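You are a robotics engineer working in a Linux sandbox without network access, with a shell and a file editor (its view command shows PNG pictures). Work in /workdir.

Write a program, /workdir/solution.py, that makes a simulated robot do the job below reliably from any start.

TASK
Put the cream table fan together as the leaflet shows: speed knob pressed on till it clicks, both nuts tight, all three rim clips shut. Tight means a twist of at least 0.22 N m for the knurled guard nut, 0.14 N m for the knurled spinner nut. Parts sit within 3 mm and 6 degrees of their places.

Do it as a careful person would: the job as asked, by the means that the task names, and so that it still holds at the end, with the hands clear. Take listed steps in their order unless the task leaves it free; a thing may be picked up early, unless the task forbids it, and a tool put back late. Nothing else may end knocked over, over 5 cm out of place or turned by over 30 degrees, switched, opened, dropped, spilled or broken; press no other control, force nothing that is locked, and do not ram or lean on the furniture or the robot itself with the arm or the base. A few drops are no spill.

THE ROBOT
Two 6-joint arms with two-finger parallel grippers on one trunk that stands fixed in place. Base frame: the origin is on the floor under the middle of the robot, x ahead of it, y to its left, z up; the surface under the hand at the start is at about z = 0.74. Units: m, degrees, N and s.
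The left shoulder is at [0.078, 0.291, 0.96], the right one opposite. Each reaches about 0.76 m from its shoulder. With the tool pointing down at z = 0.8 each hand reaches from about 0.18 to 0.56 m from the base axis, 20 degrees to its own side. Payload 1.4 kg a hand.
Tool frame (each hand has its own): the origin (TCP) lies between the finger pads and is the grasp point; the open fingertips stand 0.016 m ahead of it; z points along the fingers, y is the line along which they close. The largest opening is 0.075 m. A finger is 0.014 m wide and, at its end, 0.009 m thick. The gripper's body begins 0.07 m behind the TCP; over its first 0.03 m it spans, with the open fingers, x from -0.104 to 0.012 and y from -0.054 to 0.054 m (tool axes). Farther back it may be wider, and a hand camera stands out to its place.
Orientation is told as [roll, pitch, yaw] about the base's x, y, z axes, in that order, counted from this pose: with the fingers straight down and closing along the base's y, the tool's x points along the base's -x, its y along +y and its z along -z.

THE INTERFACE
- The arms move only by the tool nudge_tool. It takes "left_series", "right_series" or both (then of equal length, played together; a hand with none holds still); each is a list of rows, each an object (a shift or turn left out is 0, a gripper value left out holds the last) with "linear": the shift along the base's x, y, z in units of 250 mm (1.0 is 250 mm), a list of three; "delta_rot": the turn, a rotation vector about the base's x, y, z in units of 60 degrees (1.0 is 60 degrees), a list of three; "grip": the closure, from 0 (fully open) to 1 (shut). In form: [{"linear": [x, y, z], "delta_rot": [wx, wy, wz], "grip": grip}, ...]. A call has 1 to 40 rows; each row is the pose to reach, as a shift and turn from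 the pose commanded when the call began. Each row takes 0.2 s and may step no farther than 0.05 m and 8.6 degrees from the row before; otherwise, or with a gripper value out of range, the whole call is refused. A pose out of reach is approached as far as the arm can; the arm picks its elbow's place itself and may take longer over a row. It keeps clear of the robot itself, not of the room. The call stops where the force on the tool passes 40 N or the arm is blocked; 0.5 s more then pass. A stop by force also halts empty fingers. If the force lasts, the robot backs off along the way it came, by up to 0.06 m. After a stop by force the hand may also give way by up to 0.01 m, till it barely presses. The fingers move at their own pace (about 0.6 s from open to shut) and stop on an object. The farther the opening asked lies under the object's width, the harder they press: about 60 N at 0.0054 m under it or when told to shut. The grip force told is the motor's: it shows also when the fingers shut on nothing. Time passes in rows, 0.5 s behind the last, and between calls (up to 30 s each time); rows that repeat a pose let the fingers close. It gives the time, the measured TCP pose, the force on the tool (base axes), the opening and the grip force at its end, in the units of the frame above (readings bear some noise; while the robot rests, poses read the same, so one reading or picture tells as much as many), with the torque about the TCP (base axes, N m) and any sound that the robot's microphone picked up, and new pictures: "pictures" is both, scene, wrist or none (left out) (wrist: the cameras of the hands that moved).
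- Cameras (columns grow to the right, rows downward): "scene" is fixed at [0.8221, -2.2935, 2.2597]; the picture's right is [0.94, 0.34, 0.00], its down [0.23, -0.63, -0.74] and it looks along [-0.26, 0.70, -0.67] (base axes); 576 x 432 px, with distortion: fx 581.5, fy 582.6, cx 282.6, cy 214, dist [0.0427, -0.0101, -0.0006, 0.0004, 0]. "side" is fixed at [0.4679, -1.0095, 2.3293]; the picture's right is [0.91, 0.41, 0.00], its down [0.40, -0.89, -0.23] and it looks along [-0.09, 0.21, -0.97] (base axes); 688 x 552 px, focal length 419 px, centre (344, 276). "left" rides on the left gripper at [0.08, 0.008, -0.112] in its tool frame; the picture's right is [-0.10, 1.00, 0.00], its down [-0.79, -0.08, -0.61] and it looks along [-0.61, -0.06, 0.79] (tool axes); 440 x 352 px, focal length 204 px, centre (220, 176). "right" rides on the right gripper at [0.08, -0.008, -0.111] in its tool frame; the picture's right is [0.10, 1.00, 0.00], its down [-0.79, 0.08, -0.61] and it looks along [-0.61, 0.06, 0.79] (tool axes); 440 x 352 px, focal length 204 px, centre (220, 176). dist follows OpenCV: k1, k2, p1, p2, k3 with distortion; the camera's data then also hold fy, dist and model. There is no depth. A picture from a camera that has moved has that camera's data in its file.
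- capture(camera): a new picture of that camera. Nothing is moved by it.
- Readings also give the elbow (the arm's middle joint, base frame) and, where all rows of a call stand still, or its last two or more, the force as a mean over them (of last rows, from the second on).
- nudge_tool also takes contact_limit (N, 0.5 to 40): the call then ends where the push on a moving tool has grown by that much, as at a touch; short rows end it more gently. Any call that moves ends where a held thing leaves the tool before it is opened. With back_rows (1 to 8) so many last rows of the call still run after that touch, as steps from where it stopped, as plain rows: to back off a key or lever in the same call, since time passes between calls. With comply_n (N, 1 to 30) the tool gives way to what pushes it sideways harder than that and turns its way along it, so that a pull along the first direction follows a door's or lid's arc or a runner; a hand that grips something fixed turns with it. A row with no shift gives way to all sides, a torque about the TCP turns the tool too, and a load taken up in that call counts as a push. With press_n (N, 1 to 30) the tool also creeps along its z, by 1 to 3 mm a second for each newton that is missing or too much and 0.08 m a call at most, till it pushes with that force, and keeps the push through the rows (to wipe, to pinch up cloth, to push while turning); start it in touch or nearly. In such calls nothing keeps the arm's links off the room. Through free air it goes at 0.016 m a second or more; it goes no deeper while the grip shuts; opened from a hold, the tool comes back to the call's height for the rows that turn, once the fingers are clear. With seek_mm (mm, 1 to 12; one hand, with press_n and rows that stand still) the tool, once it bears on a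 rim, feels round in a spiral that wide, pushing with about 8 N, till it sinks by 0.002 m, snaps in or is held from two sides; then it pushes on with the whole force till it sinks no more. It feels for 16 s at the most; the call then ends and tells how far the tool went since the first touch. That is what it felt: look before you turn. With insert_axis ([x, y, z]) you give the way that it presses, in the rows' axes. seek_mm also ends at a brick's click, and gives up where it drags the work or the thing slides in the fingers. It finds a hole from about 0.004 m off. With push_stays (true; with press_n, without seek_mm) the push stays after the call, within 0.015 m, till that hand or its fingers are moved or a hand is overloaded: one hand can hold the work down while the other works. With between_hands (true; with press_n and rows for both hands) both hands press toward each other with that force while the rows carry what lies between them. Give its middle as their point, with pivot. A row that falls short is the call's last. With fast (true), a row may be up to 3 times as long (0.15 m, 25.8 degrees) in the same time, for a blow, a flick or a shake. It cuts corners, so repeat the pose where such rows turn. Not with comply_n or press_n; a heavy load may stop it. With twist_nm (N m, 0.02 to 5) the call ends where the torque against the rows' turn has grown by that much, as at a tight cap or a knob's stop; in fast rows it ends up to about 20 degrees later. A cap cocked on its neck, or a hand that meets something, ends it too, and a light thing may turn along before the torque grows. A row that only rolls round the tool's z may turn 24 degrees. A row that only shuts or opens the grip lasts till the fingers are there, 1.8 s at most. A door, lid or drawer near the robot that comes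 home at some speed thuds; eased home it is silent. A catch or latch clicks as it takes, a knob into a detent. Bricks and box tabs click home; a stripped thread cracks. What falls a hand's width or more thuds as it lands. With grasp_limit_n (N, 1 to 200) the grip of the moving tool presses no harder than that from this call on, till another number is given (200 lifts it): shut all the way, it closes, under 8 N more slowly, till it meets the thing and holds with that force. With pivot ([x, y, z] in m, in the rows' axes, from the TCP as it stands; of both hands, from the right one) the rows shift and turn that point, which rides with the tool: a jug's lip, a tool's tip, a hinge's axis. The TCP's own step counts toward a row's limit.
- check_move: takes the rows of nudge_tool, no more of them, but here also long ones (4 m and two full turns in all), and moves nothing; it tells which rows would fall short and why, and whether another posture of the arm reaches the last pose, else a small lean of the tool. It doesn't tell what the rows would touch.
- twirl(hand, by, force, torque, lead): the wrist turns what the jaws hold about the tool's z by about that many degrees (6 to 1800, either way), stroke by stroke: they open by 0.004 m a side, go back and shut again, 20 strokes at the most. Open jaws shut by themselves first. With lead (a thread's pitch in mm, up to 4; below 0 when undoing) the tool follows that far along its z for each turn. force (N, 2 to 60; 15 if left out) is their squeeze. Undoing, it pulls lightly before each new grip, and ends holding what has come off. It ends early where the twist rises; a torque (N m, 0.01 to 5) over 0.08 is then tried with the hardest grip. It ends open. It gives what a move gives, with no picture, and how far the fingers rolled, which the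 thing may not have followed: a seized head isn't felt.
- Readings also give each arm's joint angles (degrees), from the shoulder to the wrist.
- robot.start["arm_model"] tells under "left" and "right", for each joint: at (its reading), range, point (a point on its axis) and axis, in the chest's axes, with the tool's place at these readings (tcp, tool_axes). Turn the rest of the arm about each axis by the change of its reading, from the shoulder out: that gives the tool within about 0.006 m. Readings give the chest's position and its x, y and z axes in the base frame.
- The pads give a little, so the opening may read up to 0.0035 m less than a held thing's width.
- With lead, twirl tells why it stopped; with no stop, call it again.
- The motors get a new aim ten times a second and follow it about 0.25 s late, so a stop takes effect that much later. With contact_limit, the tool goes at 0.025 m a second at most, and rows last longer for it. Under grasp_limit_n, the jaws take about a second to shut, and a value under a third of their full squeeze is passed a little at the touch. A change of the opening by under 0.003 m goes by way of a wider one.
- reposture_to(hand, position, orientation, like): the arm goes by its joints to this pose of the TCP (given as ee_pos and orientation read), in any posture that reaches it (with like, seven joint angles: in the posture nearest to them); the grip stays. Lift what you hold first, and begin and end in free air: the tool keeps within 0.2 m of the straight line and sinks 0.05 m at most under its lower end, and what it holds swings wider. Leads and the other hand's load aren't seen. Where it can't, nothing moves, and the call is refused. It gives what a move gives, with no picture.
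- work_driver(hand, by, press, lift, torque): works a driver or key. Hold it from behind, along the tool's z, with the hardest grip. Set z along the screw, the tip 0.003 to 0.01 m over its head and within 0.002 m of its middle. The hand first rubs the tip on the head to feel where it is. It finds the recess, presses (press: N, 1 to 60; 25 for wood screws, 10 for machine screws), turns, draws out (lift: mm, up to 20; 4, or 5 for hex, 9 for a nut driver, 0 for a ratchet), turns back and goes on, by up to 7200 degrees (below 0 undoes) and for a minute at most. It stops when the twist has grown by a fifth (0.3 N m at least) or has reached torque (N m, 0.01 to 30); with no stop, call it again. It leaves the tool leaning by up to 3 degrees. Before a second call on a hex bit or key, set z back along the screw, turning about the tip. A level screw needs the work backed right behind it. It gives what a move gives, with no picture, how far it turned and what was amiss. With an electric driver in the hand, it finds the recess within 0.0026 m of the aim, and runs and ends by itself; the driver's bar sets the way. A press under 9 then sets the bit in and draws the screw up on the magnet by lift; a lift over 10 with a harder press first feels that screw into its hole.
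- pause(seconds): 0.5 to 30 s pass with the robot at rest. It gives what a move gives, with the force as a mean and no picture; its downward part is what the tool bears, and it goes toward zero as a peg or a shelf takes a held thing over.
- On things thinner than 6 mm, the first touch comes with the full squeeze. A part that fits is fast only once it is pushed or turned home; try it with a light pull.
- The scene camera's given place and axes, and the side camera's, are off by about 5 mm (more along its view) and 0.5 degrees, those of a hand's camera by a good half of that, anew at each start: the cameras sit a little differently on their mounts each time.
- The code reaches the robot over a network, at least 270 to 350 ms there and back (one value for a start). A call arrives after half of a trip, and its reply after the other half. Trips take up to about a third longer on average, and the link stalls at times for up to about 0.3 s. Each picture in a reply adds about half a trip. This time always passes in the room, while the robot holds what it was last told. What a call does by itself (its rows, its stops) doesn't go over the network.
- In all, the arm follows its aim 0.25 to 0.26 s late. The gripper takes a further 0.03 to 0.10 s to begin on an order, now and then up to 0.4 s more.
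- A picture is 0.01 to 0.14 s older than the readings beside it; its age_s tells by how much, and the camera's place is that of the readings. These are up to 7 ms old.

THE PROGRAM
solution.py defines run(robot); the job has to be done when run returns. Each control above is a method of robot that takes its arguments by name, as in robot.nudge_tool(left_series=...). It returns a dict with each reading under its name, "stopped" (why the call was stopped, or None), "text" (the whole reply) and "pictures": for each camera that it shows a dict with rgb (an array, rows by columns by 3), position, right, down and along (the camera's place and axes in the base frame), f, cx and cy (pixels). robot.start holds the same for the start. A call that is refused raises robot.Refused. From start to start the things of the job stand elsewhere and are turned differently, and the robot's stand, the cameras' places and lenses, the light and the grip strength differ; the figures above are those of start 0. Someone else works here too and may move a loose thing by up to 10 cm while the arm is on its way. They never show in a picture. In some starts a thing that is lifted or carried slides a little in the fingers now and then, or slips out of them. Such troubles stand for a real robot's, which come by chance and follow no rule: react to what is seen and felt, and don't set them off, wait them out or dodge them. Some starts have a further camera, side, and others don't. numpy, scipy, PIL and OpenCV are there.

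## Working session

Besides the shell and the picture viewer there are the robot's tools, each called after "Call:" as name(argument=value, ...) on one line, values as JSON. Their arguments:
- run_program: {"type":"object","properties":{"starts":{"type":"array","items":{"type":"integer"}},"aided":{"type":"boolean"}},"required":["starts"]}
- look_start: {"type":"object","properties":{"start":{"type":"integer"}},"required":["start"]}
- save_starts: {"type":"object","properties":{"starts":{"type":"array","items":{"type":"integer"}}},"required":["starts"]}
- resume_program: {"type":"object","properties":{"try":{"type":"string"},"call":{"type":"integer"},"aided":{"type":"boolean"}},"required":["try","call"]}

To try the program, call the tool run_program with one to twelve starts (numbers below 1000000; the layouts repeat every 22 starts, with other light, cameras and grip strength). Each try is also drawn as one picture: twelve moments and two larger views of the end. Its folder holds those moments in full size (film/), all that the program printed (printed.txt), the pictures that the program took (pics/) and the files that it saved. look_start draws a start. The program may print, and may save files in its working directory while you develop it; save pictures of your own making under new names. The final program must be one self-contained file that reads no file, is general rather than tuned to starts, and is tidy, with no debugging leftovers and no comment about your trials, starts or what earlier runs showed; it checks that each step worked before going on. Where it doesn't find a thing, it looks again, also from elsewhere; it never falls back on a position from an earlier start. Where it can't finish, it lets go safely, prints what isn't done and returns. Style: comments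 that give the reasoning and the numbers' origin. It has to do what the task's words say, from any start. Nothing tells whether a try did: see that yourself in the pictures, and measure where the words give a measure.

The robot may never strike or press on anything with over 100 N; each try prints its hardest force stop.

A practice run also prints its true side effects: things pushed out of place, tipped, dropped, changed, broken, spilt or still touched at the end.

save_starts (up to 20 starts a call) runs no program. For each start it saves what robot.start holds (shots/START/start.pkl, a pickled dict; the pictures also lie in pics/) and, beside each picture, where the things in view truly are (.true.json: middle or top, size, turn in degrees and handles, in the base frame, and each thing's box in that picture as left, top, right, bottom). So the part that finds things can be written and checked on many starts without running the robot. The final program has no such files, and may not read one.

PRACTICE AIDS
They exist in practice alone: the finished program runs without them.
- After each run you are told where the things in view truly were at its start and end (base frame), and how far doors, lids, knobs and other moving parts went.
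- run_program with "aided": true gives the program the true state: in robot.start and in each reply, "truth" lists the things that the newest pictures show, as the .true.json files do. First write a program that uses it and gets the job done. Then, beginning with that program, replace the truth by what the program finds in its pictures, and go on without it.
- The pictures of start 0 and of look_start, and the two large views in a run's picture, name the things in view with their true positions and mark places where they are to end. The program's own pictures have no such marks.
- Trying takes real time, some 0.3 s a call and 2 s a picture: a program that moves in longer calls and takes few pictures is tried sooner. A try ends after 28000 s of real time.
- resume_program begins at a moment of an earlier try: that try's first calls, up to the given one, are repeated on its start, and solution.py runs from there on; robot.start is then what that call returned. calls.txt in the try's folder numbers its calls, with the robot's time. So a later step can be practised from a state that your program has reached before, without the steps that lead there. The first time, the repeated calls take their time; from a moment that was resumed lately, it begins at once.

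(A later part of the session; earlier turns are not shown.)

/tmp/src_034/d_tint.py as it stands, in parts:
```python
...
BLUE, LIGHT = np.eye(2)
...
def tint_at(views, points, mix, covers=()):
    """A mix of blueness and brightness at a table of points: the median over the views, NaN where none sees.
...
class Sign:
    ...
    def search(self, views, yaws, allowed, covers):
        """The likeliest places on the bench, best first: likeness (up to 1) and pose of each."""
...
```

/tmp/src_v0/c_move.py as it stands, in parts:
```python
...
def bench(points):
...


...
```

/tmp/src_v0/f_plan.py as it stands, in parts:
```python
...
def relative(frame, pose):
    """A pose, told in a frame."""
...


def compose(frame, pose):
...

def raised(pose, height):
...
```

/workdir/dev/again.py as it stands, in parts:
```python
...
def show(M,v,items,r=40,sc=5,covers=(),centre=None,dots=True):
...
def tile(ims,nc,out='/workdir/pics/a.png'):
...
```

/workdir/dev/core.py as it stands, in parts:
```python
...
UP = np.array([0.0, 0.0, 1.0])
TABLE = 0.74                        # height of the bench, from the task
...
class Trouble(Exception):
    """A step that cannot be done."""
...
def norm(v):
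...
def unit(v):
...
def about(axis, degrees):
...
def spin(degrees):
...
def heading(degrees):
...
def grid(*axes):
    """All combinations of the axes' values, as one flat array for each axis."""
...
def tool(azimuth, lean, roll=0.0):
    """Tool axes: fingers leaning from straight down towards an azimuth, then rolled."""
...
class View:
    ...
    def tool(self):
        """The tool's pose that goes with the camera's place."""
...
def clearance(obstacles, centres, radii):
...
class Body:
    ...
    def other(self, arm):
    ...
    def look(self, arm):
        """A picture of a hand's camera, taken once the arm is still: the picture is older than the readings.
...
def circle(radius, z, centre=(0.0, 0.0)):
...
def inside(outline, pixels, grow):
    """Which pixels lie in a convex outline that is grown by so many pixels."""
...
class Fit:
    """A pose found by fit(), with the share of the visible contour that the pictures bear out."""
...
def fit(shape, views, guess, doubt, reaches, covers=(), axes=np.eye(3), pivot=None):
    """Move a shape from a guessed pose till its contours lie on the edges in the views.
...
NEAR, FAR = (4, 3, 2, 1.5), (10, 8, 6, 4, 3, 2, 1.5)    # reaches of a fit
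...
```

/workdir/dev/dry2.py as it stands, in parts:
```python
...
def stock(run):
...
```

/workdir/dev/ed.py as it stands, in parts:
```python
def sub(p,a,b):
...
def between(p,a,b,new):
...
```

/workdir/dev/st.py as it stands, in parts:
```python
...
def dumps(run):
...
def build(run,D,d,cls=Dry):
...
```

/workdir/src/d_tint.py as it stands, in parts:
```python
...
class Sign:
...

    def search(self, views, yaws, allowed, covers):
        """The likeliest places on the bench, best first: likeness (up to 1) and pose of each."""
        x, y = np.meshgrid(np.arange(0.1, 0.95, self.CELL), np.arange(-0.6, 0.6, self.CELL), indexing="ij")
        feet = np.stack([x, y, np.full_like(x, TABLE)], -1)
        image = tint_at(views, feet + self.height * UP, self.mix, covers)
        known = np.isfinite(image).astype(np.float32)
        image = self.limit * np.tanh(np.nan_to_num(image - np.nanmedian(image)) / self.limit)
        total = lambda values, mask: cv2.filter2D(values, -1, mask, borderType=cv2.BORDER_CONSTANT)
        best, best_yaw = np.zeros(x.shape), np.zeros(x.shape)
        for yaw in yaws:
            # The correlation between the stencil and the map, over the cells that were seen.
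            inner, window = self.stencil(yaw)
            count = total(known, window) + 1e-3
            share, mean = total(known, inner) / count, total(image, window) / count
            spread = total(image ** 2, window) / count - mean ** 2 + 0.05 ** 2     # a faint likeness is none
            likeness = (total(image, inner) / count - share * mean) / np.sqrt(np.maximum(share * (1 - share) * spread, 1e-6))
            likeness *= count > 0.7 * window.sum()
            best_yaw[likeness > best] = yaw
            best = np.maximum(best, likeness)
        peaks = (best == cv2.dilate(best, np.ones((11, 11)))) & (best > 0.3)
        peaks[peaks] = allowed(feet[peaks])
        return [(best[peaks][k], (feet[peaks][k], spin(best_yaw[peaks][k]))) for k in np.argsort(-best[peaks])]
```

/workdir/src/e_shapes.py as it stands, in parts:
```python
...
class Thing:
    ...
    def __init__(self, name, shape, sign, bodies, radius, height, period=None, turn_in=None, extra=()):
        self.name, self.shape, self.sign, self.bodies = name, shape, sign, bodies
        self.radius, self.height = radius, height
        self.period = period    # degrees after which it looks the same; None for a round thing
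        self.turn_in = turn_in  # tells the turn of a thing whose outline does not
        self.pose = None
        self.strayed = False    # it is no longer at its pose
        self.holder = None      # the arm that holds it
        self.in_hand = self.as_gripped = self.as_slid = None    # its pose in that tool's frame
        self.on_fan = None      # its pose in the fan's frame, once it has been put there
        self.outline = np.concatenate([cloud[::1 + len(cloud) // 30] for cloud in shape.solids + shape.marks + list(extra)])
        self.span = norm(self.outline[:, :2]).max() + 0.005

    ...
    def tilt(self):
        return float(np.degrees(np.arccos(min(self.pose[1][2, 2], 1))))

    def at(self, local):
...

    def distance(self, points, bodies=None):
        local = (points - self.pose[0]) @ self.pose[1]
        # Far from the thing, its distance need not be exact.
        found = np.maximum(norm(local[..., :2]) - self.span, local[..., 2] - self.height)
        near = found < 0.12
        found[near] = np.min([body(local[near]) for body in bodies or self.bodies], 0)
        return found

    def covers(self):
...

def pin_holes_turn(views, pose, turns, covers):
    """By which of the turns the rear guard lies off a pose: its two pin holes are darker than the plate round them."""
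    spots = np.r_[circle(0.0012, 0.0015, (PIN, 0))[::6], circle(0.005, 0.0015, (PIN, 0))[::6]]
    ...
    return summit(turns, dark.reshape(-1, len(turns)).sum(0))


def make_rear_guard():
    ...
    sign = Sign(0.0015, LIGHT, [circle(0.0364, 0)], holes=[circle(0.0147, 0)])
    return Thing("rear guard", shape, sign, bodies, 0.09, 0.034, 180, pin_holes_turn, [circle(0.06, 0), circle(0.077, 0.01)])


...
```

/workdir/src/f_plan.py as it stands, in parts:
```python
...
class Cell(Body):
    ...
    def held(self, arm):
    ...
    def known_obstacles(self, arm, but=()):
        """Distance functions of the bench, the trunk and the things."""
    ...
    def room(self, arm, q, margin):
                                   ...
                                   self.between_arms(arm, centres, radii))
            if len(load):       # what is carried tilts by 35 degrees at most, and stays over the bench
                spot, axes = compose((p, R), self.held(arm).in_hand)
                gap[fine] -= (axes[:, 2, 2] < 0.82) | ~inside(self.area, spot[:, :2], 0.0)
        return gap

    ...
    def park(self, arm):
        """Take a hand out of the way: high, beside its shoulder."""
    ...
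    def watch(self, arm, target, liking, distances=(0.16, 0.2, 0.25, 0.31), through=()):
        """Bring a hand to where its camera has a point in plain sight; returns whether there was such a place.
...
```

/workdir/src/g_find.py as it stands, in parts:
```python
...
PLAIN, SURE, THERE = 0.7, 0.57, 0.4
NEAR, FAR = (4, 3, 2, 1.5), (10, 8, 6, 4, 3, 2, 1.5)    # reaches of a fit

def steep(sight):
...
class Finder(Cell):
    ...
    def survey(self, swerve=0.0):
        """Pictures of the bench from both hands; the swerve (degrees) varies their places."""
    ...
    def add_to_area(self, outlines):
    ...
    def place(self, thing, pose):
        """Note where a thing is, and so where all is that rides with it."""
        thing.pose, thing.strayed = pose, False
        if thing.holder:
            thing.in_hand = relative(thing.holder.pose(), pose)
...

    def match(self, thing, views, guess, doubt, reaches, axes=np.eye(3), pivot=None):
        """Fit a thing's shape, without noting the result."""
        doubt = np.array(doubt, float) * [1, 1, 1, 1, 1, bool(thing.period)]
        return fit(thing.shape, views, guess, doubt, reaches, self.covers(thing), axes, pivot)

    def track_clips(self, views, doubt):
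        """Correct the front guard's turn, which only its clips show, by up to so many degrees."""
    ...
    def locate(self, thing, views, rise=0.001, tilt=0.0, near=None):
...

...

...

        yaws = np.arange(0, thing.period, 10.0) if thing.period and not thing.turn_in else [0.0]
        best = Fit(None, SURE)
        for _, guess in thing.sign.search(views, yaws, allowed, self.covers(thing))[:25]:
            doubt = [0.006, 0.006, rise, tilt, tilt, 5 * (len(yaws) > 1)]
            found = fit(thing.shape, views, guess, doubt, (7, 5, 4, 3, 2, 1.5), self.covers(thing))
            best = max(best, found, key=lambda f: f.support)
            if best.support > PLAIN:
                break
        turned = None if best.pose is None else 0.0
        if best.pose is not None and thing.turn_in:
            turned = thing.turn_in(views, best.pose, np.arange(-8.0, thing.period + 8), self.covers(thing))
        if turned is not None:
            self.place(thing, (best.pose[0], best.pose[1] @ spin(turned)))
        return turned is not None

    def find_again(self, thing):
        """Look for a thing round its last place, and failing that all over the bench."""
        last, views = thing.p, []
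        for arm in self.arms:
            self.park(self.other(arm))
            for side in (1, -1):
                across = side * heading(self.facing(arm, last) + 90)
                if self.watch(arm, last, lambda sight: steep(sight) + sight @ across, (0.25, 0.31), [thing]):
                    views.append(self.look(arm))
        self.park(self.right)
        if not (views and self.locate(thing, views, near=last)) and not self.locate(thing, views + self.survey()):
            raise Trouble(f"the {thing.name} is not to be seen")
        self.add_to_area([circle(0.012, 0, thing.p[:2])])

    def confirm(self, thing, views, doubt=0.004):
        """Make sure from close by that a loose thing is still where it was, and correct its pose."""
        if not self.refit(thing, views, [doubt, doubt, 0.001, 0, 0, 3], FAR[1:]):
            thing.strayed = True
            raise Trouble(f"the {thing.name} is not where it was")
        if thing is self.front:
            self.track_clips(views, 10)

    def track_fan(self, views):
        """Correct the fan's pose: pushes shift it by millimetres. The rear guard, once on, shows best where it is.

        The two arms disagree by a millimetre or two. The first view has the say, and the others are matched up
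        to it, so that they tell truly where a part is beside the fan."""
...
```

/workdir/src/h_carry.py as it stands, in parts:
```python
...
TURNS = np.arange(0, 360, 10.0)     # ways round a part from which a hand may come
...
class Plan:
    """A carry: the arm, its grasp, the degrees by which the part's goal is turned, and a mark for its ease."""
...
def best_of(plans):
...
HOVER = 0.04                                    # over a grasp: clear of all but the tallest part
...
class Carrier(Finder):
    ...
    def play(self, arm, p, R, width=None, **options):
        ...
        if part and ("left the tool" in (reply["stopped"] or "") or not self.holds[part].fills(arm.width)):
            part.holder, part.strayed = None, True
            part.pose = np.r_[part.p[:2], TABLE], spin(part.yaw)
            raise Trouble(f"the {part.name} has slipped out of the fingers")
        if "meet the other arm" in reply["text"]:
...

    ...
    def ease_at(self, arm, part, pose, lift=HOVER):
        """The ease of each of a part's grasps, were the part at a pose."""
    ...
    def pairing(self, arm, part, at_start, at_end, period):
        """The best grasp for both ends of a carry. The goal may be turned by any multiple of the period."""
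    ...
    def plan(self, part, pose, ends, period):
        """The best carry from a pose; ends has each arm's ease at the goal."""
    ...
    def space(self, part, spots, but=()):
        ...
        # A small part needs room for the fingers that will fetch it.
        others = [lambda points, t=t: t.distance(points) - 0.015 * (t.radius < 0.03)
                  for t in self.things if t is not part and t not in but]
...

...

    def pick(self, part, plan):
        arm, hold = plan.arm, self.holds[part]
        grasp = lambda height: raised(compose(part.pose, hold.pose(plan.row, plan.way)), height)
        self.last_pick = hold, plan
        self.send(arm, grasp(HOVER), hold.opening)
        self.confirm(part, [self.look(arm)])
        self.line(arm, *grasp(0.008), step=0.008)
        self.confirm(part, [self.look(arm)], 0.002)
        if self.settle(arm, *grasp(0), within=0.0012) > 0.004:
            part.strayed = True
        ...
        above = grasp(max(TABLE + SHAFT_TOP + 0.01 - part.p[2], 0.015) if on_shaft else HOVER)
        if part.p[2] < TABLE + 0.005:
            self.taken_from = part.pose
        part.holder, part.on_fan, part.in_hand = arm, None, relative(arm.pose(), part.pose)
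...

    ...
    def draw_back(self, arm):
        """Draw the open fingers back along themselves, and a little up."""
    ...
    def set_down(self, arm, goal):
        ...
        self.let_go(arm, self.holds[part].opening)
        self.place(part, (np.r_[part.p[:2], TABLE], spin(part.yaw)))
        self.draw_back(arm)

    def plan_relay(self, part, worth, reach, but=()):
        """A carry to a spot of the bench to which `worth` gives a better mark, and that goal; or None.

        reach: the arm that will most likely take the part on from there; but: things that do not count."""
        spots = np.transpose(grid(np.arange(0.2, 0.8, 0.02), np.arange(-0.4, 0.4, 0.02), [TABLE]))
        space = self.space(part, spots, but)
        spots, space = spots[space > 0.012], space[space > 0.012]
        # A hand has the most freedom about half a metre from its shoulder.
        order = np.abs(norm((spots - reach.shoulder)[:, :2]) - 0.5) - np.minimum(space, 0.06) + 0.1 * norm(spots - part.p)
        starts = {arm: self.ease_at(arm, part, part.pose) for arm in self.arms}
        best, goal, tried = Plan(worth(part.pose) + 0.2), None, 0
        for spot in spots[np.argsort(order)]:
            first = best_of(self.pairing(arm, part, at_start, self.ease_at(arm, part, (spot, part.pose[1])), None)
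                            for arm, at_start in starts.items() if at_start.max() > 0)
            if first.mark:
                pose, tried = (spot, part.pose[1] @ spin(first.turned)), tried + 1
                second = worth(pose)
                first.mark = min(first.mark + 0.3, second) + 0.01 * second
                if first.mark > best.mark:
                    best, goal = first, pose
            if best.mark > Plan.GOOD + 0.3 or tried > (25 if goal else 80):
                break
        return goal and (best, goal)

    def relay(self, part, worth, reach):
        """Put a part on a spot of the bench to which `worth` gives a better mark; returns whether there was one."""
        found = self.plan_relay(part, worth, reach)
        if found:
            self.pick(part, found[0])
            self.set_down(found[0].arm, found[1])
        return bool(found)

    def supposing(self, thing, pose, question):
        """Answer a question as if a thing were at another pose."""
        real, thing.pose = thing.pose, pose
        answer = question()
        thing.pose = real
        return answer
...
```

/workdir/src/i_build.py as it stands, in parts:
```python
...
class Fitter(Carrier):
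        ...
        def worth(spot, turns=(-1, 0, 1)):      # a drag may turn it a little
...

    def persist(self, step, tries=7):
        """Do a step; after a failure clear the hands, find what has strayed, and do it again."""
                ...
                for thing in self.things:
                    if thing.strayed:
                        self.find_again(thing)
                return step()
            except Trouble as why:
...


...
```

View /workdir/pics/a.png

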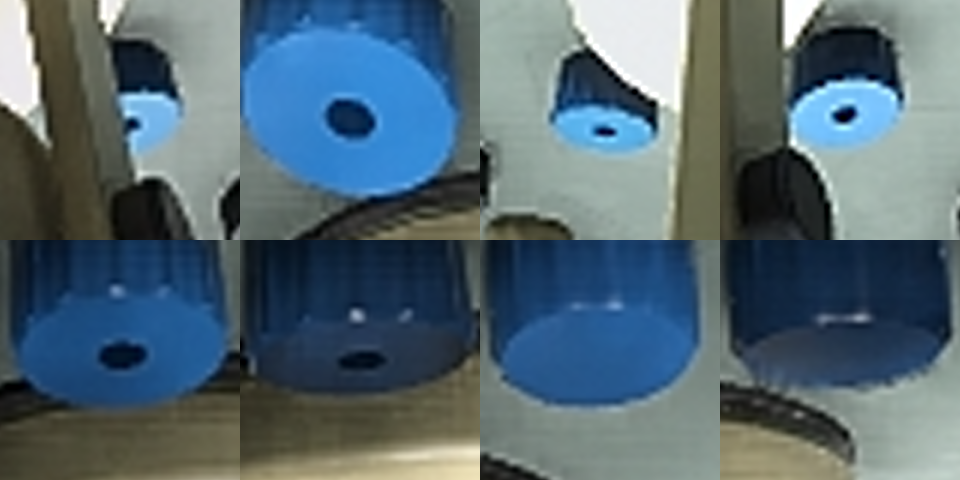

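```bash
cd /workdir; cat > /tmp/e1.py <<'EOF'
import sys
sys.path.insert(0,'dev')
from ed import *
# --- colour search at any height
sub('d_tint.py','''    def search(self, views, yaws, allowed, covers):
        """The likeliest places on the bench, best first: likeness (up to 1) and pose of each."""''','''    def search(self, views, yaws, allowed, covers, floor=TABLE):
        """The likeliest places on a level floor, best first: likeness (up to 1) and pose of each."""''')
sub('d_tint.py','np.full_like(x, TABLE)','np.full_like(x, floor)')
# --- things
sub('e_shapes.py','''        self.strayed = False    # it is no longer at its pose
''','''        self.yaws = np.arange(0, period, 10.0) if period and not turn_in else [0.0]     # that its sign tells apart
        self.small = radius < 0.03
        self.strayed = False    # it is no longer at its pose
        self.dropped = False    # and it may not be standing on the bench either
''')
sub('e_shapes.py','np.arccos(min(self.pose[1][2, 2], 1))','np.arccos(np.clip(self.pose[1][2, 2], -1, 1))')
sub('e_shapes.py','''pin_holes_turn, [circle(0.06, 0), circle(0.077, 0.01)])''','''pin_holes_turn,
                 [circle(0.036, 0), circle(0.06, 0), circle(0.077, 0.01)])''')
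sub('e_shapes.py','''def pin_holes_turn(''','''def wrong_way_up(views, pose, height):
    """Whether the knob or the spinner nut is the other way round than a pose says: only its foot has a bore."""
    spots = np.r_[circle(0.001, 0)[::9], circle(0.0025, 0)[::4], circle(0.008, 0)[::3]]
    votes = 0.0
    for view in views:
        facing = pose[1][:, 2] @ unit(view.p - pose[0])
        light = tint_at([view], pose[0] + (spots + height * (facing > 0) * UP)[None] @ pose[1].T, LIGHT)[0]
        # A bore is darker than the face round it by 0.35 to 1, and a plain face is even to 0.1.
        bore = np.median(light[-12:]) - light[:-12].min() - 0.22
        if np.isfinite(bore) and abs(facing) > 0.3:
            votes += facing * min(bore, 0.3) / norm(view.p - pose[0])
    return votes > 0


def pin_holes_turn(''')
sub('h_carry.py','(t.radius < 0.03)','t.small')
# --- finding
sub('g_find.py','''        thing.pose, thing.strayed = pose, False
''','''        thing.pose, thing.strayed, thing.dropped = pose, False, False
''')
sub('g_find.py','''        doubt = np.array(doubt, float) * [1, 1, 1, 1, 1, bool(thing.period)]
''','''        doubt = np.array(doubt, float)
        if not thing.period:    # turning about its own axis changes nothing that is seen
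            doubt[3:] *= np.abs(guess[1][:, 2] @ axes) < 0.8
''')
between('g_find.py','''        yaws = np.arange(0, thing.period, 10.0) if''','''    def confirm(''','''        best = Fit(None, SURE)
        for _, guess in thing.sign.search(views, thing.yaws, allowed, self.covers(thing))[:25]:
            doubt = [0.006, 0.006, rise, tilt, tilt, 5 * (len(thing.yaws) > 1)]
            found = fit(thing.shape, views, guess, doubt, WIDE, self.covers(thing))
            best = max(best, found, key=lambda f: f.support)
            if best.support > PLAIN:
                break
        return self.accept(thing, views, best.pose)

    def locate_dropped(self, part, views, near=None):
        """Seek a part that may rest in any attitude, on the bench or on another thing."""
        def allowed(feet):
            gap = np.min([t.distance(feet + part.height / 2 * UP) for t in self.things if t is not part], 0)
            borne = (gap > 0.003) & ((feet[:, 2] < TABLE + 0.02) | (gap < part.radius + 0.01))
            return borne if near is None else borne & (norm((feet - near)[:, :2]) < 0.25)

        hits = [hit for floor in TABLE + np.arange(0, 0.2, 0.012)
                for hit in part.sign.search(views, part.yaws, allowed, (), floor)]
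        guesses = [part.pose]
        for _, guess in sorted(hits, key=lambda hit: -hit[0]):
            if len(guesses) < 9 and min(norm(guess[0] - other[0]) for other in guesses) > 0.02:
                guesses.append(guess)
        # A small part may lie on its side, a large one may lean. Either has turned about the patch that was found.
        tilt, patch = (90.0, part.height / 2 * UP) if part.small else (20.0, part.sign.height * UP)
        best = Fit(None, SURE)
        for p, R in guesses:
            nearest = sorted(views, key=lambda view: norm(view.p - p) / max(unit(p - view.p) @ view.R[:, 2], 0.01) ** 2)[:6]
            for swing in np.r_[[np.eye(3)], about(heading(np.arange(0, 360, 30.0)), tilt)]:
                start = p + patch - swing @ patch, swing @ R
                found = self.match(part, nearest, start, [0.008] * 3 + [12] * 3, FAR, pivot=p + patch)
                best = max(best, found, key=lambda f: f.support)
            if best.support > PLAIN:
                break
        return self.accept(part, views, best.pose)

    def accept(self, thing, views, pose):
        """Complete a pose that an outline has given with what the outline leaves open; returns whether that worked."""
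        if pose is None:
            return False
        if thing.turn_in:
            turned = thing.turn_in(views, pose, np.arange(-8.0, thing.period + 8), self.covers(thing))
            if turned is None:
                return False
            pose = pose[0], pose[1] @ spin(turned)
        if thing.small and (pose[1][2, 2] < 0 if thing is self.nut else thing.dropped and wrong_way_up(views, pose, thing.height)):
            pose = compose(pose, (thing.height * UP, np.diag([1.0, -1.0, -1.0])))
        self.place(thing, pose)
        return True

    def find_again(self, thing):
        """Look for a thing round its last place, and failing that all over the bench."""
        last, views = thing.p, []
        for arm in self.arms:
            self.park(self.other(arm))
            for side in (1, -1):
                across = side * heading(self.facing(arm, last) + 90)
                if self.watch(arm, last, lambda sight: steep(sight) + sight @ across, (0.25, 0.31), [thing]):
                    views.append(self.look(arm))
        self.park(self.right)
        locate = self.locate_dropped if thing.dropped else self.locate
        if not (views and locate(thing, views, near=last)) and not locate(thing, views + self.survey()):
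            thing.dropped = thing is not self.fan       # it may have been knocked over
            raise Trouble(f"the {thing.name} is not to be seen")
        self.add_to_area([circle(0.012, 0, thing.p[:2])])

''')
sub('g_find.py','''NEAR, FAR = (4, 3, 2, 1.5), (10, 8, 6, 4, 3, 2, 1.5)    # reaches of a fit''','''NEAR, WIDE, FAR = (4, 3, 2, 1.5), (7, 5, 4, 3, 2, 1.5), (10, 8, 6, 4, 3, 2, 1.5)    # reaches of a fit''')
# --- planning with a load that is not upright
sub('f_plan.py','''            if len(load):       # what is carried tilts by 35 degrees at most, and stays over the bench
                spot, axes = compose((p, R), self.held(arm).in_hand)
                gap[fine] -= (axes[:, 2, 2] < 0.82) | ~inside(self.area, spot[:, :2], 0.0)''','''            if len(load):       # what is carried stays over the bench, and tilts by 35 degrees more at most
                spot, axes = compose((p, R), self.held(arm).in_hand)
                tipped = np.degrees(np.arccos(axes[:, 2, 2].clip(-1, 1))) > self.held(arm).tilt + 35
                gap[fine] -= tipped | ~inside(self.area, spot[:, :2], 0.0)''')
# --- carrying
sub('h_carry.py','''            part.holder, part.strayed = None, True
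            part.pose = np.r_[part.p[:2], TABLE], spin(part.yaw)
            raise''','''            # The first guess is that it has fallen straight down.
            falls = np.arange(0, 0.6, 0.003)
            gaps = clearance(self.known_obstacles(arm), part.at(part.outline) - falls[:, None, None] * UP, 0.0)
            part.pose = raised(part.pose, -falls[np.argmax(gaps < 0.003)])
            part.holder, part.strayed, part.dropped = None, True, True
            raise''')
sub('h_carry.py','''    def pick(self, part, plan):
        arm, hold = plan.arm, self.holds[part]
        grasp = lambda height: raised(compose(part.pose, hold.pose(plan.row, plan.way)), height)
        self.last_pick = hold, plan
''','''    def pick(self, part, plan):
        self.last_pick = self.holds[part], plan
        self.take_up(plan.arm, part, self.holds[part].pose(plan.row, plan.way))

    def take_up(self, arm, part, tool_pose):
        """Grip a part and lift it. The tool's pose is given in the part's frame."""
        hold = self.holds[part]
        grasp = lambda height: raised(compose(part.pose, tool_pose), height)
''')
sub('h_carry.py','''        if part.p[2] < TABLE + 0.005:
            self.taken_from''','''        if part.p[2] < TABLE + 0.005 and part.tilt < 5:
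            self.taken_from''')
sub('h_carry.py','''        self.place(part, (np.r_[part.p[:2], TABLE], spin(part.yaw)))
        self.draw_back(arm)

    def plan_relay(self, part, worth, reach, but=()):
        """A carry to a spot of the bench to which `worth` gives a better mark, and that goal; or None.

        reach: the arm that will most likely take the part on from there; but: things that do not count."""
        spots = np.transpose(grid(np.arange(0.2, 0.8, 0.02), np.arange(-0.4, 0.4, 0.02), [TABLE]))
        space = self.space(part, spots, but)
        spots, space = spots[space > 0.012], space[space > 0.012]
        # A hand has the most freedom about half a metre from its shoulder.
        order = np.abs(norm((spots - reach.shoulder)[:, :2]) - 0.5) - np.minimum(space, 0.06) + 0.1 * norm(spots - part.p)
        starts = {arm: self.ease_at(arm, part, part.pose) for arm in self.arms}
        best, goal, tried = Plan(worth(part.pose) + 0.2), None, 0
        for spot in spots[np.argsort(order)]:
            first = best_of(self.pairing(arm, part, at_start, self.ease_at(arm, part, (spot, part.pose[1])), None)
                            for arm, at_start in starts.items() if at_start.max() > 0)
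            if first.mark:
                pose, tried = (spot, part.pose[1] @ spin(first.turned)), tried + 1
''','''        self.place(part, (np.r_[part.p[:2], TABLE], spin(part.yaw)))
        self.draw_back(arm)

    def free_spots(self, part, arm):
        """Where a part can stand on the bench, beginning with the spots that are best for an arm."""
        spots = np.transpose(grid(np.arange(0.2, 0.8, 0.02), np.arange(-0.4, 0.4, 0.02), [TABLE]))
        space = self.space(part, spots)
        spots, space = spots[space > 0.012], space[space > 0.012]
        # A hand has the most freedom about half a metre from its shoulder.
        off = np.abs(norm((spots - arm.shoulder)[:, :2]) - 0.5)
        return spots[np.argsort(off - np.minimum(space, 0.06) + 0.1 * norm(spots - part.p))]

    def turn_up(self, part):
        """Turn a small part that has toppled towards upright, about the line between the pads, and put it down.

        Over the bench a hand leans from -30 to 50 degrees, so a part that stands on its head needs this twice."""
        R = tool(*grid(TURNS, np.arange(-40, 56, 5.0)))
        middle, opening = part.height / 2 * UP, self.holds[part].opening
        # The fingertips reach 4 mm past the part's middle. They close across its axis.
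        round_about = lambda point: (point + 0.001 * UP - 0.012 * R[:, :, 2], R)
        grasps, axes = round_about(part.at(middle)), part.pose[1][:, 2] @ R
        ways = []
        for arm in self.arms:
            at_start = self.ease(arm, grasps, HOVER, opening, [part]) * (np.abs(axes[:, 1]) < 0.1)
            for spot in self.free_spots(part, arm)[:24:4] if at_start.max() > 0 else []:
                ease = np.minimum(at_start[:, None], self.ease(arm, round_about(spot + middle), HOVER, opening, [part]))
                # It is to turn by 55 degrees at least: let go there, it falls on to its next side.
                tilts = np.degrees(np.arccos(np.clip(axes @ R[:, 2].T, -1, 1)))
                marks = (np.minimum(ease, 0.4) - tilts / 60) - 9 * ((ease <= 0) | (tilts > max(part.tilt - 55, 35)))
                first, last = np.unravel_index(marks.argmax(), marks.shape)
                ways.append((marks.max(), arm, spot, first, last))
        mark, arm, spot, first, last = max(ways, key=lambda way: way[0], default=[-9] * 5)
        if mark < -5:
            raise Trouble(f"no hand can turn the {part.name} upright")
        self.take_up(arm, part, relative(part.pose, (grasps[0][first], R[first])))
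        attitude = R[last] @ part.in_hand[1]
        foot = spot - attitude @ middle * [1, 1, 0] - (part.outline @ attitude[2]).min() * UP
        self.set_down(arm, (foot, attitude))
        part.strayed = part.dropped = True

    def plan_relay(self, part, worth, reach):
        """A carry to a spot of the bench to which `worth` gives a better mark, and that goal; or None.

        reach: the arm that will most likely take the part on from there."""
        starts = {arm: self.ease_at(arm, part, part.pose) for arm in self.arms}
        best, goal, tried = Plan(worth(part.pose) + 0.2), None, 0
        for spot in self.free_spots(part, reach):
            first = best_of(self.pairing(arm, part, at_start, self.ease_at(arm, part, (spot, spin(part.yaw))), None)
                            for arm, at_start in starts.items() if at_start.max() > 0)
            if first.mark:
                pose, tried = (spot, spin(part.yaw + first.turned)), tried + 1
''')
sub('i_build.py','''                    if thing.strayed:
                        self.find_again(thing)
''','''                    self.recover(thing)
''')
sub('i_build.py','''    def persist(self''','''    def recover(self, thing):
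        """Find a thing if it has strayed, and set it on its foot if it has toppled."""
        for _ in range(4):
            if thing.strayed:
                self.find_again(thing)
            if thing.tilt < 45 or not thing.small:
                return
            self.turn_up(thing)
        raise Trouble(f"the {thing.name} does not stay upright")

    def persist(self''')
EOF
python3 /tmp/e1.py; export OMP_NUM_THREADS=1 OPENBLAS_NUM_THREADS=1; python3 dev/mk.py dev; grep -n "but" src/h_carry.py | head -20
cat > /tmp/t2.py <<'EOF'
import sys; sys.path.insert(0,'/workdir/dev')
from st import *
run='034_start137'; D=dumps(run); d=at(D,105,kind='locate'); b=build(run,D,d,Fitter); V=views(run,b,d)
f=core.fit
def g(*a,**k):
    r=f(*a,**k); print(len(a[1]),'%.2f'%r.support,(r.pose[0]*1000).round(),np.degrees(np.arccos(r.pose[1][2,2])).round(), '  from',(a[2][0]*1000).round()); return r
core.fit=g
b.knob.dropped=True; t0=time.time(); print(b.locate_dropped(b.knob,V,near=b.knob.p),b.knob.p,b.knob.tilt,time.time()-t0)
EOF
python3 /tmp/t2.py
```

```text
99:HOVER = 0.04                                    # over a grasp: clear of all but the tallest part
139:    def ease(self, arm, poses, lift, width, but):
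147:            room = clearance(self.known_obstacles(arm, but), centres, radii).min(0)
148:            # The clutter's map is a few mm too fat, but lacks thin wires: a near pass will do, a wide one is better.
174:    def space(self, part, spots, but=()):
178:                  for t in self.things if t is not part and t not in but]
4 0.14 [460. -33. 748.] 7.0   from [450. -36. 740.]
4 0.23 [466.  -4. 769.] 89.0   from [450. -27. 749.]
4 0.14 [454. -29. 751.] 91.0   from [445. -28. 749.]
4 0.19 [452. -29. 753.] 86.0   from [442. -31. 749.]
4 0.19 [452. -36. 756.] 89.0   from [441. -36. 749.]
4 0.18 [452. -46. 752.] 88.0   from [442. -40. 749.]
4 0.19 [456. -42. 755.] 92.0   from [445. -44. 749.]
4 0.19 [469. -22. 768.] 76.0   from [450. -45. 749.]
4 0.25 [471. -18. 768.] 86.0   from [454. -44. 749.]
4 0.19 [474. -18. 770.] 92.0   from [457. -40. 749.]
4 0.19 [459. -40. 755.] 98.0   from [459. -36. 749.]
4 0.17 [467. -41. 749.] 90.0   from [457. -31. 749.]
4 0.16 [464. -28. 755.] 94.0   from [454. -28. 749.]
4 0.77 [449.  55. 740.] 6.0   from [450.  57. 740.]
4 0.50 [451.  65. 751.] 95.0   from [450.  66. 749.]
4 0.48 [446.  65. 752.] 102.0   from [446.  65. 749.]
4 0.47 [443.  60. 749.] 82.0   from [442.  62. 749.]
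4 0.55 [442.  58. 749.] 84.0   from [441.  57. 749.]
4 0.69 [443.  51. 748.] 83.0   from [442.  53. 749.]
4 0.67 [444.  50. 749.] 83.0   from [446.  50. 749.]
4 0.57 [452.  47. 748.] 83.0   from [450.  48. 749.]
4 0.55 [454.  53. 749.] 90.0   from [455.  50. 749.]
4 0.55 [455.  49. 747.] 103.0   from [458.  53. 749.]
4 0.49 [459.  55. 751.] 101.0   from [459.  57. 749.]
4 0.64 [457.  62. 751.] 99.0   from [458.  62. 749.]
4 0.65 [456.  62. 751.] 100.0   from [455.  65. 749.]
True [0.451 0.057 0.758] 174.47498876047865 3.0893571376800537
```

```bash
cd /workdir; cat > /tmp/e1.py <<'EOF'
import sys
sys.path.insert(0,'dev')
from ed import *
between('g_find.py','''            for swing in np.r_[[np.eye(3)], about(heading''','''            if best.support > PLAIN:
                break
        return self.accept(part''','''            for k, swing in enumerate(np.r_[[np.eye(3)], about(heading(np.arange(0, 360, 30.0)), tilt)]):
                start = p + patch - swing @ patch, swing @ R
                flat = p[2] < TABLE + 0.02 and (part.small or k == 0)
                if flat:
                    found = self.match(part, nearest, part.on_bench(start), [0.008, 0.008, 0.001, 0, 0, 12], FAR, pivot=p + patch)
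                else:       # with more freedom, a wrong pose gets more support
                    found = self.match(part, nearest, start, [0.008] * 3 + [12] * 3, FAR, pivot=p + patch)
                    found.support -= 0.05
                best = max(best, found, key=lambda f: f.support)
''')
sub('e_shapes.py','''    def distance(self, points, bodies=None):''','''    def on_bench(self, pose):
        """A pose, moved up or down till the thing touches the bench."""
        return raised(pose, TABLE - pose[0][2] - (self.outline @ pose[1][2]).min())

    def distance(self, points, bodies=None):''')
sub('h_carry.py','''        foot = spot - attitude @ middle * [1, 1, 0] - (part.outline @ attitude[2]).min() * UP
        self.set_down(arm, (foot, attitude))
''','''        self.set_down(arm, part.on_bench((spot - attitude @ middle, attitude)))
''')
EOF
python3 /tmp/e1.py; export OMP_NUM_THREADS=1 OPENBLAS_NUM_THREADS=1; python3 dev/mk.py dev; python3 /tmp/t2.py | tail -14
cat > /tmp/t3.py <<'EOF'
import sys; sys.path.insert(0,'/workdir/dev')
from dry2 import *
for run in ('034_start137','038_start167'):
  for name in ('knob','spinner','nut'):
    for R0 in [about([1,0,0],180.)]+[about(heading(a),90.) for a in (0,60,90,150,180,270)]:
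        b=stock(run); t=getattr(b,name); t.pose=t.on_bench((t.p,R0)); t0=time.time()
        def sd(arm,goal,f=b.set_down): b.out+=' tilt %.0f'%np.degrees(np.arccos(goal[1][2,2])); f(arm,goal); b.out+=' %s lean %.0f'%(arm.name,np.degrees(np.arccos(-arm.pose()[1][2,2])))
        b.set_down=sd
        try: b.turn_up(t)
        except Trouble as e: b.out+=' !!! '+str(e)
        print(run,name,R0[:,2].round(1),b.out,'%.0fs'%(time.time()-t0),flush=True)
EOF
python3 /tmp/t3.py
```

```text
4 0.35 [ 602. -191.  790.] 38.0   from [ 605. -170.  788.]
4 0.28 [ 600. -177.  803.] 107.0   from [ 605. -161.  797.]
4 0.33 [ 594. -178.  798.] 95.0   from [ 601. -162.  797.]
4 0.29 [ 594. -187.  800.] 108.0   from [ 597. -166.  797.]
4 0.28 [ 600. -195.  797.] 104.0   from [ 596. -170.  797.]
4 0.37 [ 596. -186.  799.] 93.0   from [ 597. -175.  797.]
4 0.34 [ 599. -190.  802.] 105.0   from [ 601. -178.  797.]
4 0.45 [ 600. -180.  809.] 140.0   from [ 605. -179.  797.]
4 0.44 [ 606. -178.  809.] 131.0   from [ 610. -178.  797.]
4 0.34 [ 606. -192.  799.] 99.0   from [ 613. -175.  797.]
4 0.36 [ 613. -192.  796.] 88.0   from [ 614. -170.  797.]
4 0.31 [ 611. -186.  797.] 90.0   from [ 613. -166.  797.]
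4 0.31 [ 605. -172.  803.] 91.0   from [ 610. -162.  797.]
True [0.444 0.051 0.75 ] 89.99999999989403 8.354444026947021
034_start137 knob [ 0. -0. -1.]  tilt 105> left lean 25 3s
034_start137 knob [ 0. -1.  0.]  !!! no hand can turn the speed knob upright 1s
034_start137 knob [ 0.9 -0.5  0. ]  !!! no hand can turn the speed knob upright 1s
034_start137 knob [ 1. -0.  0.]  !!! no hand can turn the speed knob upright 2s
034_start137 knob [0.5 0.9 0. ]  tilt 30> left lean 50 2s
034_start137 knob [0. 1. 0.]  tilt 15> left lean 50 3s
034_start137 knob [-1.  0.  0.]  !!! no hand can turn the speed knob upright 1s
034_start137 spinner [ 0. -0. -1.]  tilt 100> left lean 50 2s
034_start137 spinner [ 0. -1.  0.]  tilt 15> left lean 50 2s
034_start137 spinner [ 0.9 -0.5  0. ]  tilt 30> left lean 50 1s
034_start137 spinner [ 1. -0.  0.]  tilt 35> left lean 50 1s
034_start137 spinner [0.5 0.9 0. ]  tilt 35> left lean 50 2s
034_start137 spinner [0. 1. 0.]  tilt 15> left lean 25 3s
034_start137 spinner [-1.  0.  0.]  tilt 25> left lean 25 2s
034_start137 nut [ 0. -0. -1.]  tilt 100> left lean 30 2s
034_start137 nut [ 0. -1.  0.]  tilt 30> left lean 50 2s
034_start137 nut [ 0.9 -0.5  0. ]  !!! no hand can turn the guard nut upright 1s
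034_start137 nut [ 1. -0.  0.]  !!! no hand can turn the guard nut upright 2s
034_start137 nut [0.5 0.9 0. ]  tilt 30> left lean 50 2s
034_start137 nut [0. 1. 0.]  tilt 30> left lean 25 2s
034_start137 nut [-1.  0.  0.]  tilt 25> left lean 25 2s
038_start167 knob [ 0. -0. -1.]  tilt 115> !!! the left hand finds no free way to [ 0.37  -0.1    0.803] 1s
038_start167 knob [ 0. -1.  0.]  tilt 25> !!! the left hand finds no free way to [ 0.37  -0.1    0.801] 1s
038_start167 knob [ 0.9 -0.5  0. ]  !!! no hand can turn the speed knob upright 1s
038_start167 knob [ 1. -0.  0.]  !!! no hand can turn the speed knob upright 1s
038_start167 knob [0.5 0.9 0. ]  !!! no hand can turn the speed knob upright 1s
038_start167 knob [0. 1. 0.]  !!! no hand can turn the speed knob upright 1s
038_start167 knob [-1.  0.  0.]  !!! no hand can turn the speed knob upright 1s
038_start167 spinner [ 0. -0. -1.]  tilt 95> !!! the right hand finds no free way to [ 0.497 -0.287  0.805] 2s
038_start167 spinner [ 0. -1.  0.]  !!! no hand can turn the spinner nut upright 1s
038_start167 spinner [ 0.9 -0.5  0. ]  !!! no hand can turn the spinner nut upright 1s
038_start167 spinner [ 1. -0.  0.]  !!! no hand can turn the spinner nut upright 1s
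038_start167 spinner [0.5 0.9 0. ]  !!! no hand can turn the spinner nut upright 1s
038_start167 spinner [0. 1. 0.]  tilt 35> left lean 35 1s
038_start167 spinner [-1.  0.  0.]  tilt 25> left lean 35 2s
038_start167 nut [ 0. -0. -1.]  tilt 95> left lean 35 3s
038_start167 nut [ 0. -1.  0.]  !!! no hand can turn the guard nut upright 0s
038_start167 nut [ 0.9 -0.5  0. ]  !!! no hand can turn the guard nut upright 1s
038_start167 nut [ 1. -0.  0.]  !!! no hand can turn the guard nut upright 2s
038_start167 nut [0.5 0.9 0. ]  !!! no hand can turn the guard nut upright 0s
038_start167 nut [0. 1. 0.]  !!! no hand can turn the guard nut upright 0s
038_start167 nut [-1.  0.  0.]  tilt 20> left lean 30 2s
```

```bash
cd /workdir; export OMP_NUM_THREADS=1 OPENBLAS_NUM_THREADS=1; python3 /tmp/t2.py | sed -n 14,27p; cat >> /tmp/t2.py <<'EOF'
core.fit=f
import core as M
ims=[]
up=f(b.knob.shape,V,(np.array([.45,.056,.74]),np.eye(3)),[0.008,0.008,0.001,0,0,0],FAR,b.covers(b.knob))
print(up.support,up.pose[0])
for v in V: ims.append(show(M,v,[(b.knob.shape,b.knob.pose),(b.knob.shape,up.pose)],r=24,sc=7,covers=b.covers(b.knob)))
tile(ims,4)
for v in V: 
    r=f(b.knob.shape,[v],up.pose,[0.003,0.003,0.001,0,0,0],NEAR,b.covers(b.knob)); print(r.support,r.pose[0])
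EOF
python3 /tmp/t2.py | tail -5
```

```text
4 0.68 [450.  56. 741.] 0.0   from [450.  57. 739.]
4 0.47 [451.  65. 750.] 90.0   from [450.  66. 753.]
4 0.54 [447.  65. 751.] 90.0   from [446.  65. 752.]
4 0.51 [444.  60. 752.] 90.0   from [442.  62. 753.]
4 0.53 [442.  59. 751.] 90.0   from [441.  57. 753.]
4 0.69 [444.  51. 750.] 90.0   from [442.  53. 753.]
4 0.67 [445.  50. 750.] 90.0   from [446.  50. 752.]
4 0.53 [452.  48. 751.] 90.0   from [450.  48. 753.]
4 0.51 [455.  54. 751.] 90.0   from [455.  50. 753.]
4 0.52 [459.  53. 752.] 90.0   from [458.  53. 753.]
4 0.51 [460.  56. 751.] 90.0   from [459.  57. 752.]
4 0.65 [458.  62. 750.] 90.0   from [458.  62. 753.]
4 0.66 [458.  62. 750.] 90.0   from [455.  65. 753.]
4 0.35 [611. -34. 763.] 35.0   from [603. -25. 764.]
0.7013888888888888 [0.45  0.056 0.741]
0.967741935483871 [0.452 0.057 0.741]
0.7631578947368421 [0.45  0.056 0.741]
0.9423076923076923 [0.45  0.058 0.741]
0.875 [0.449 0.056 0.741]
```

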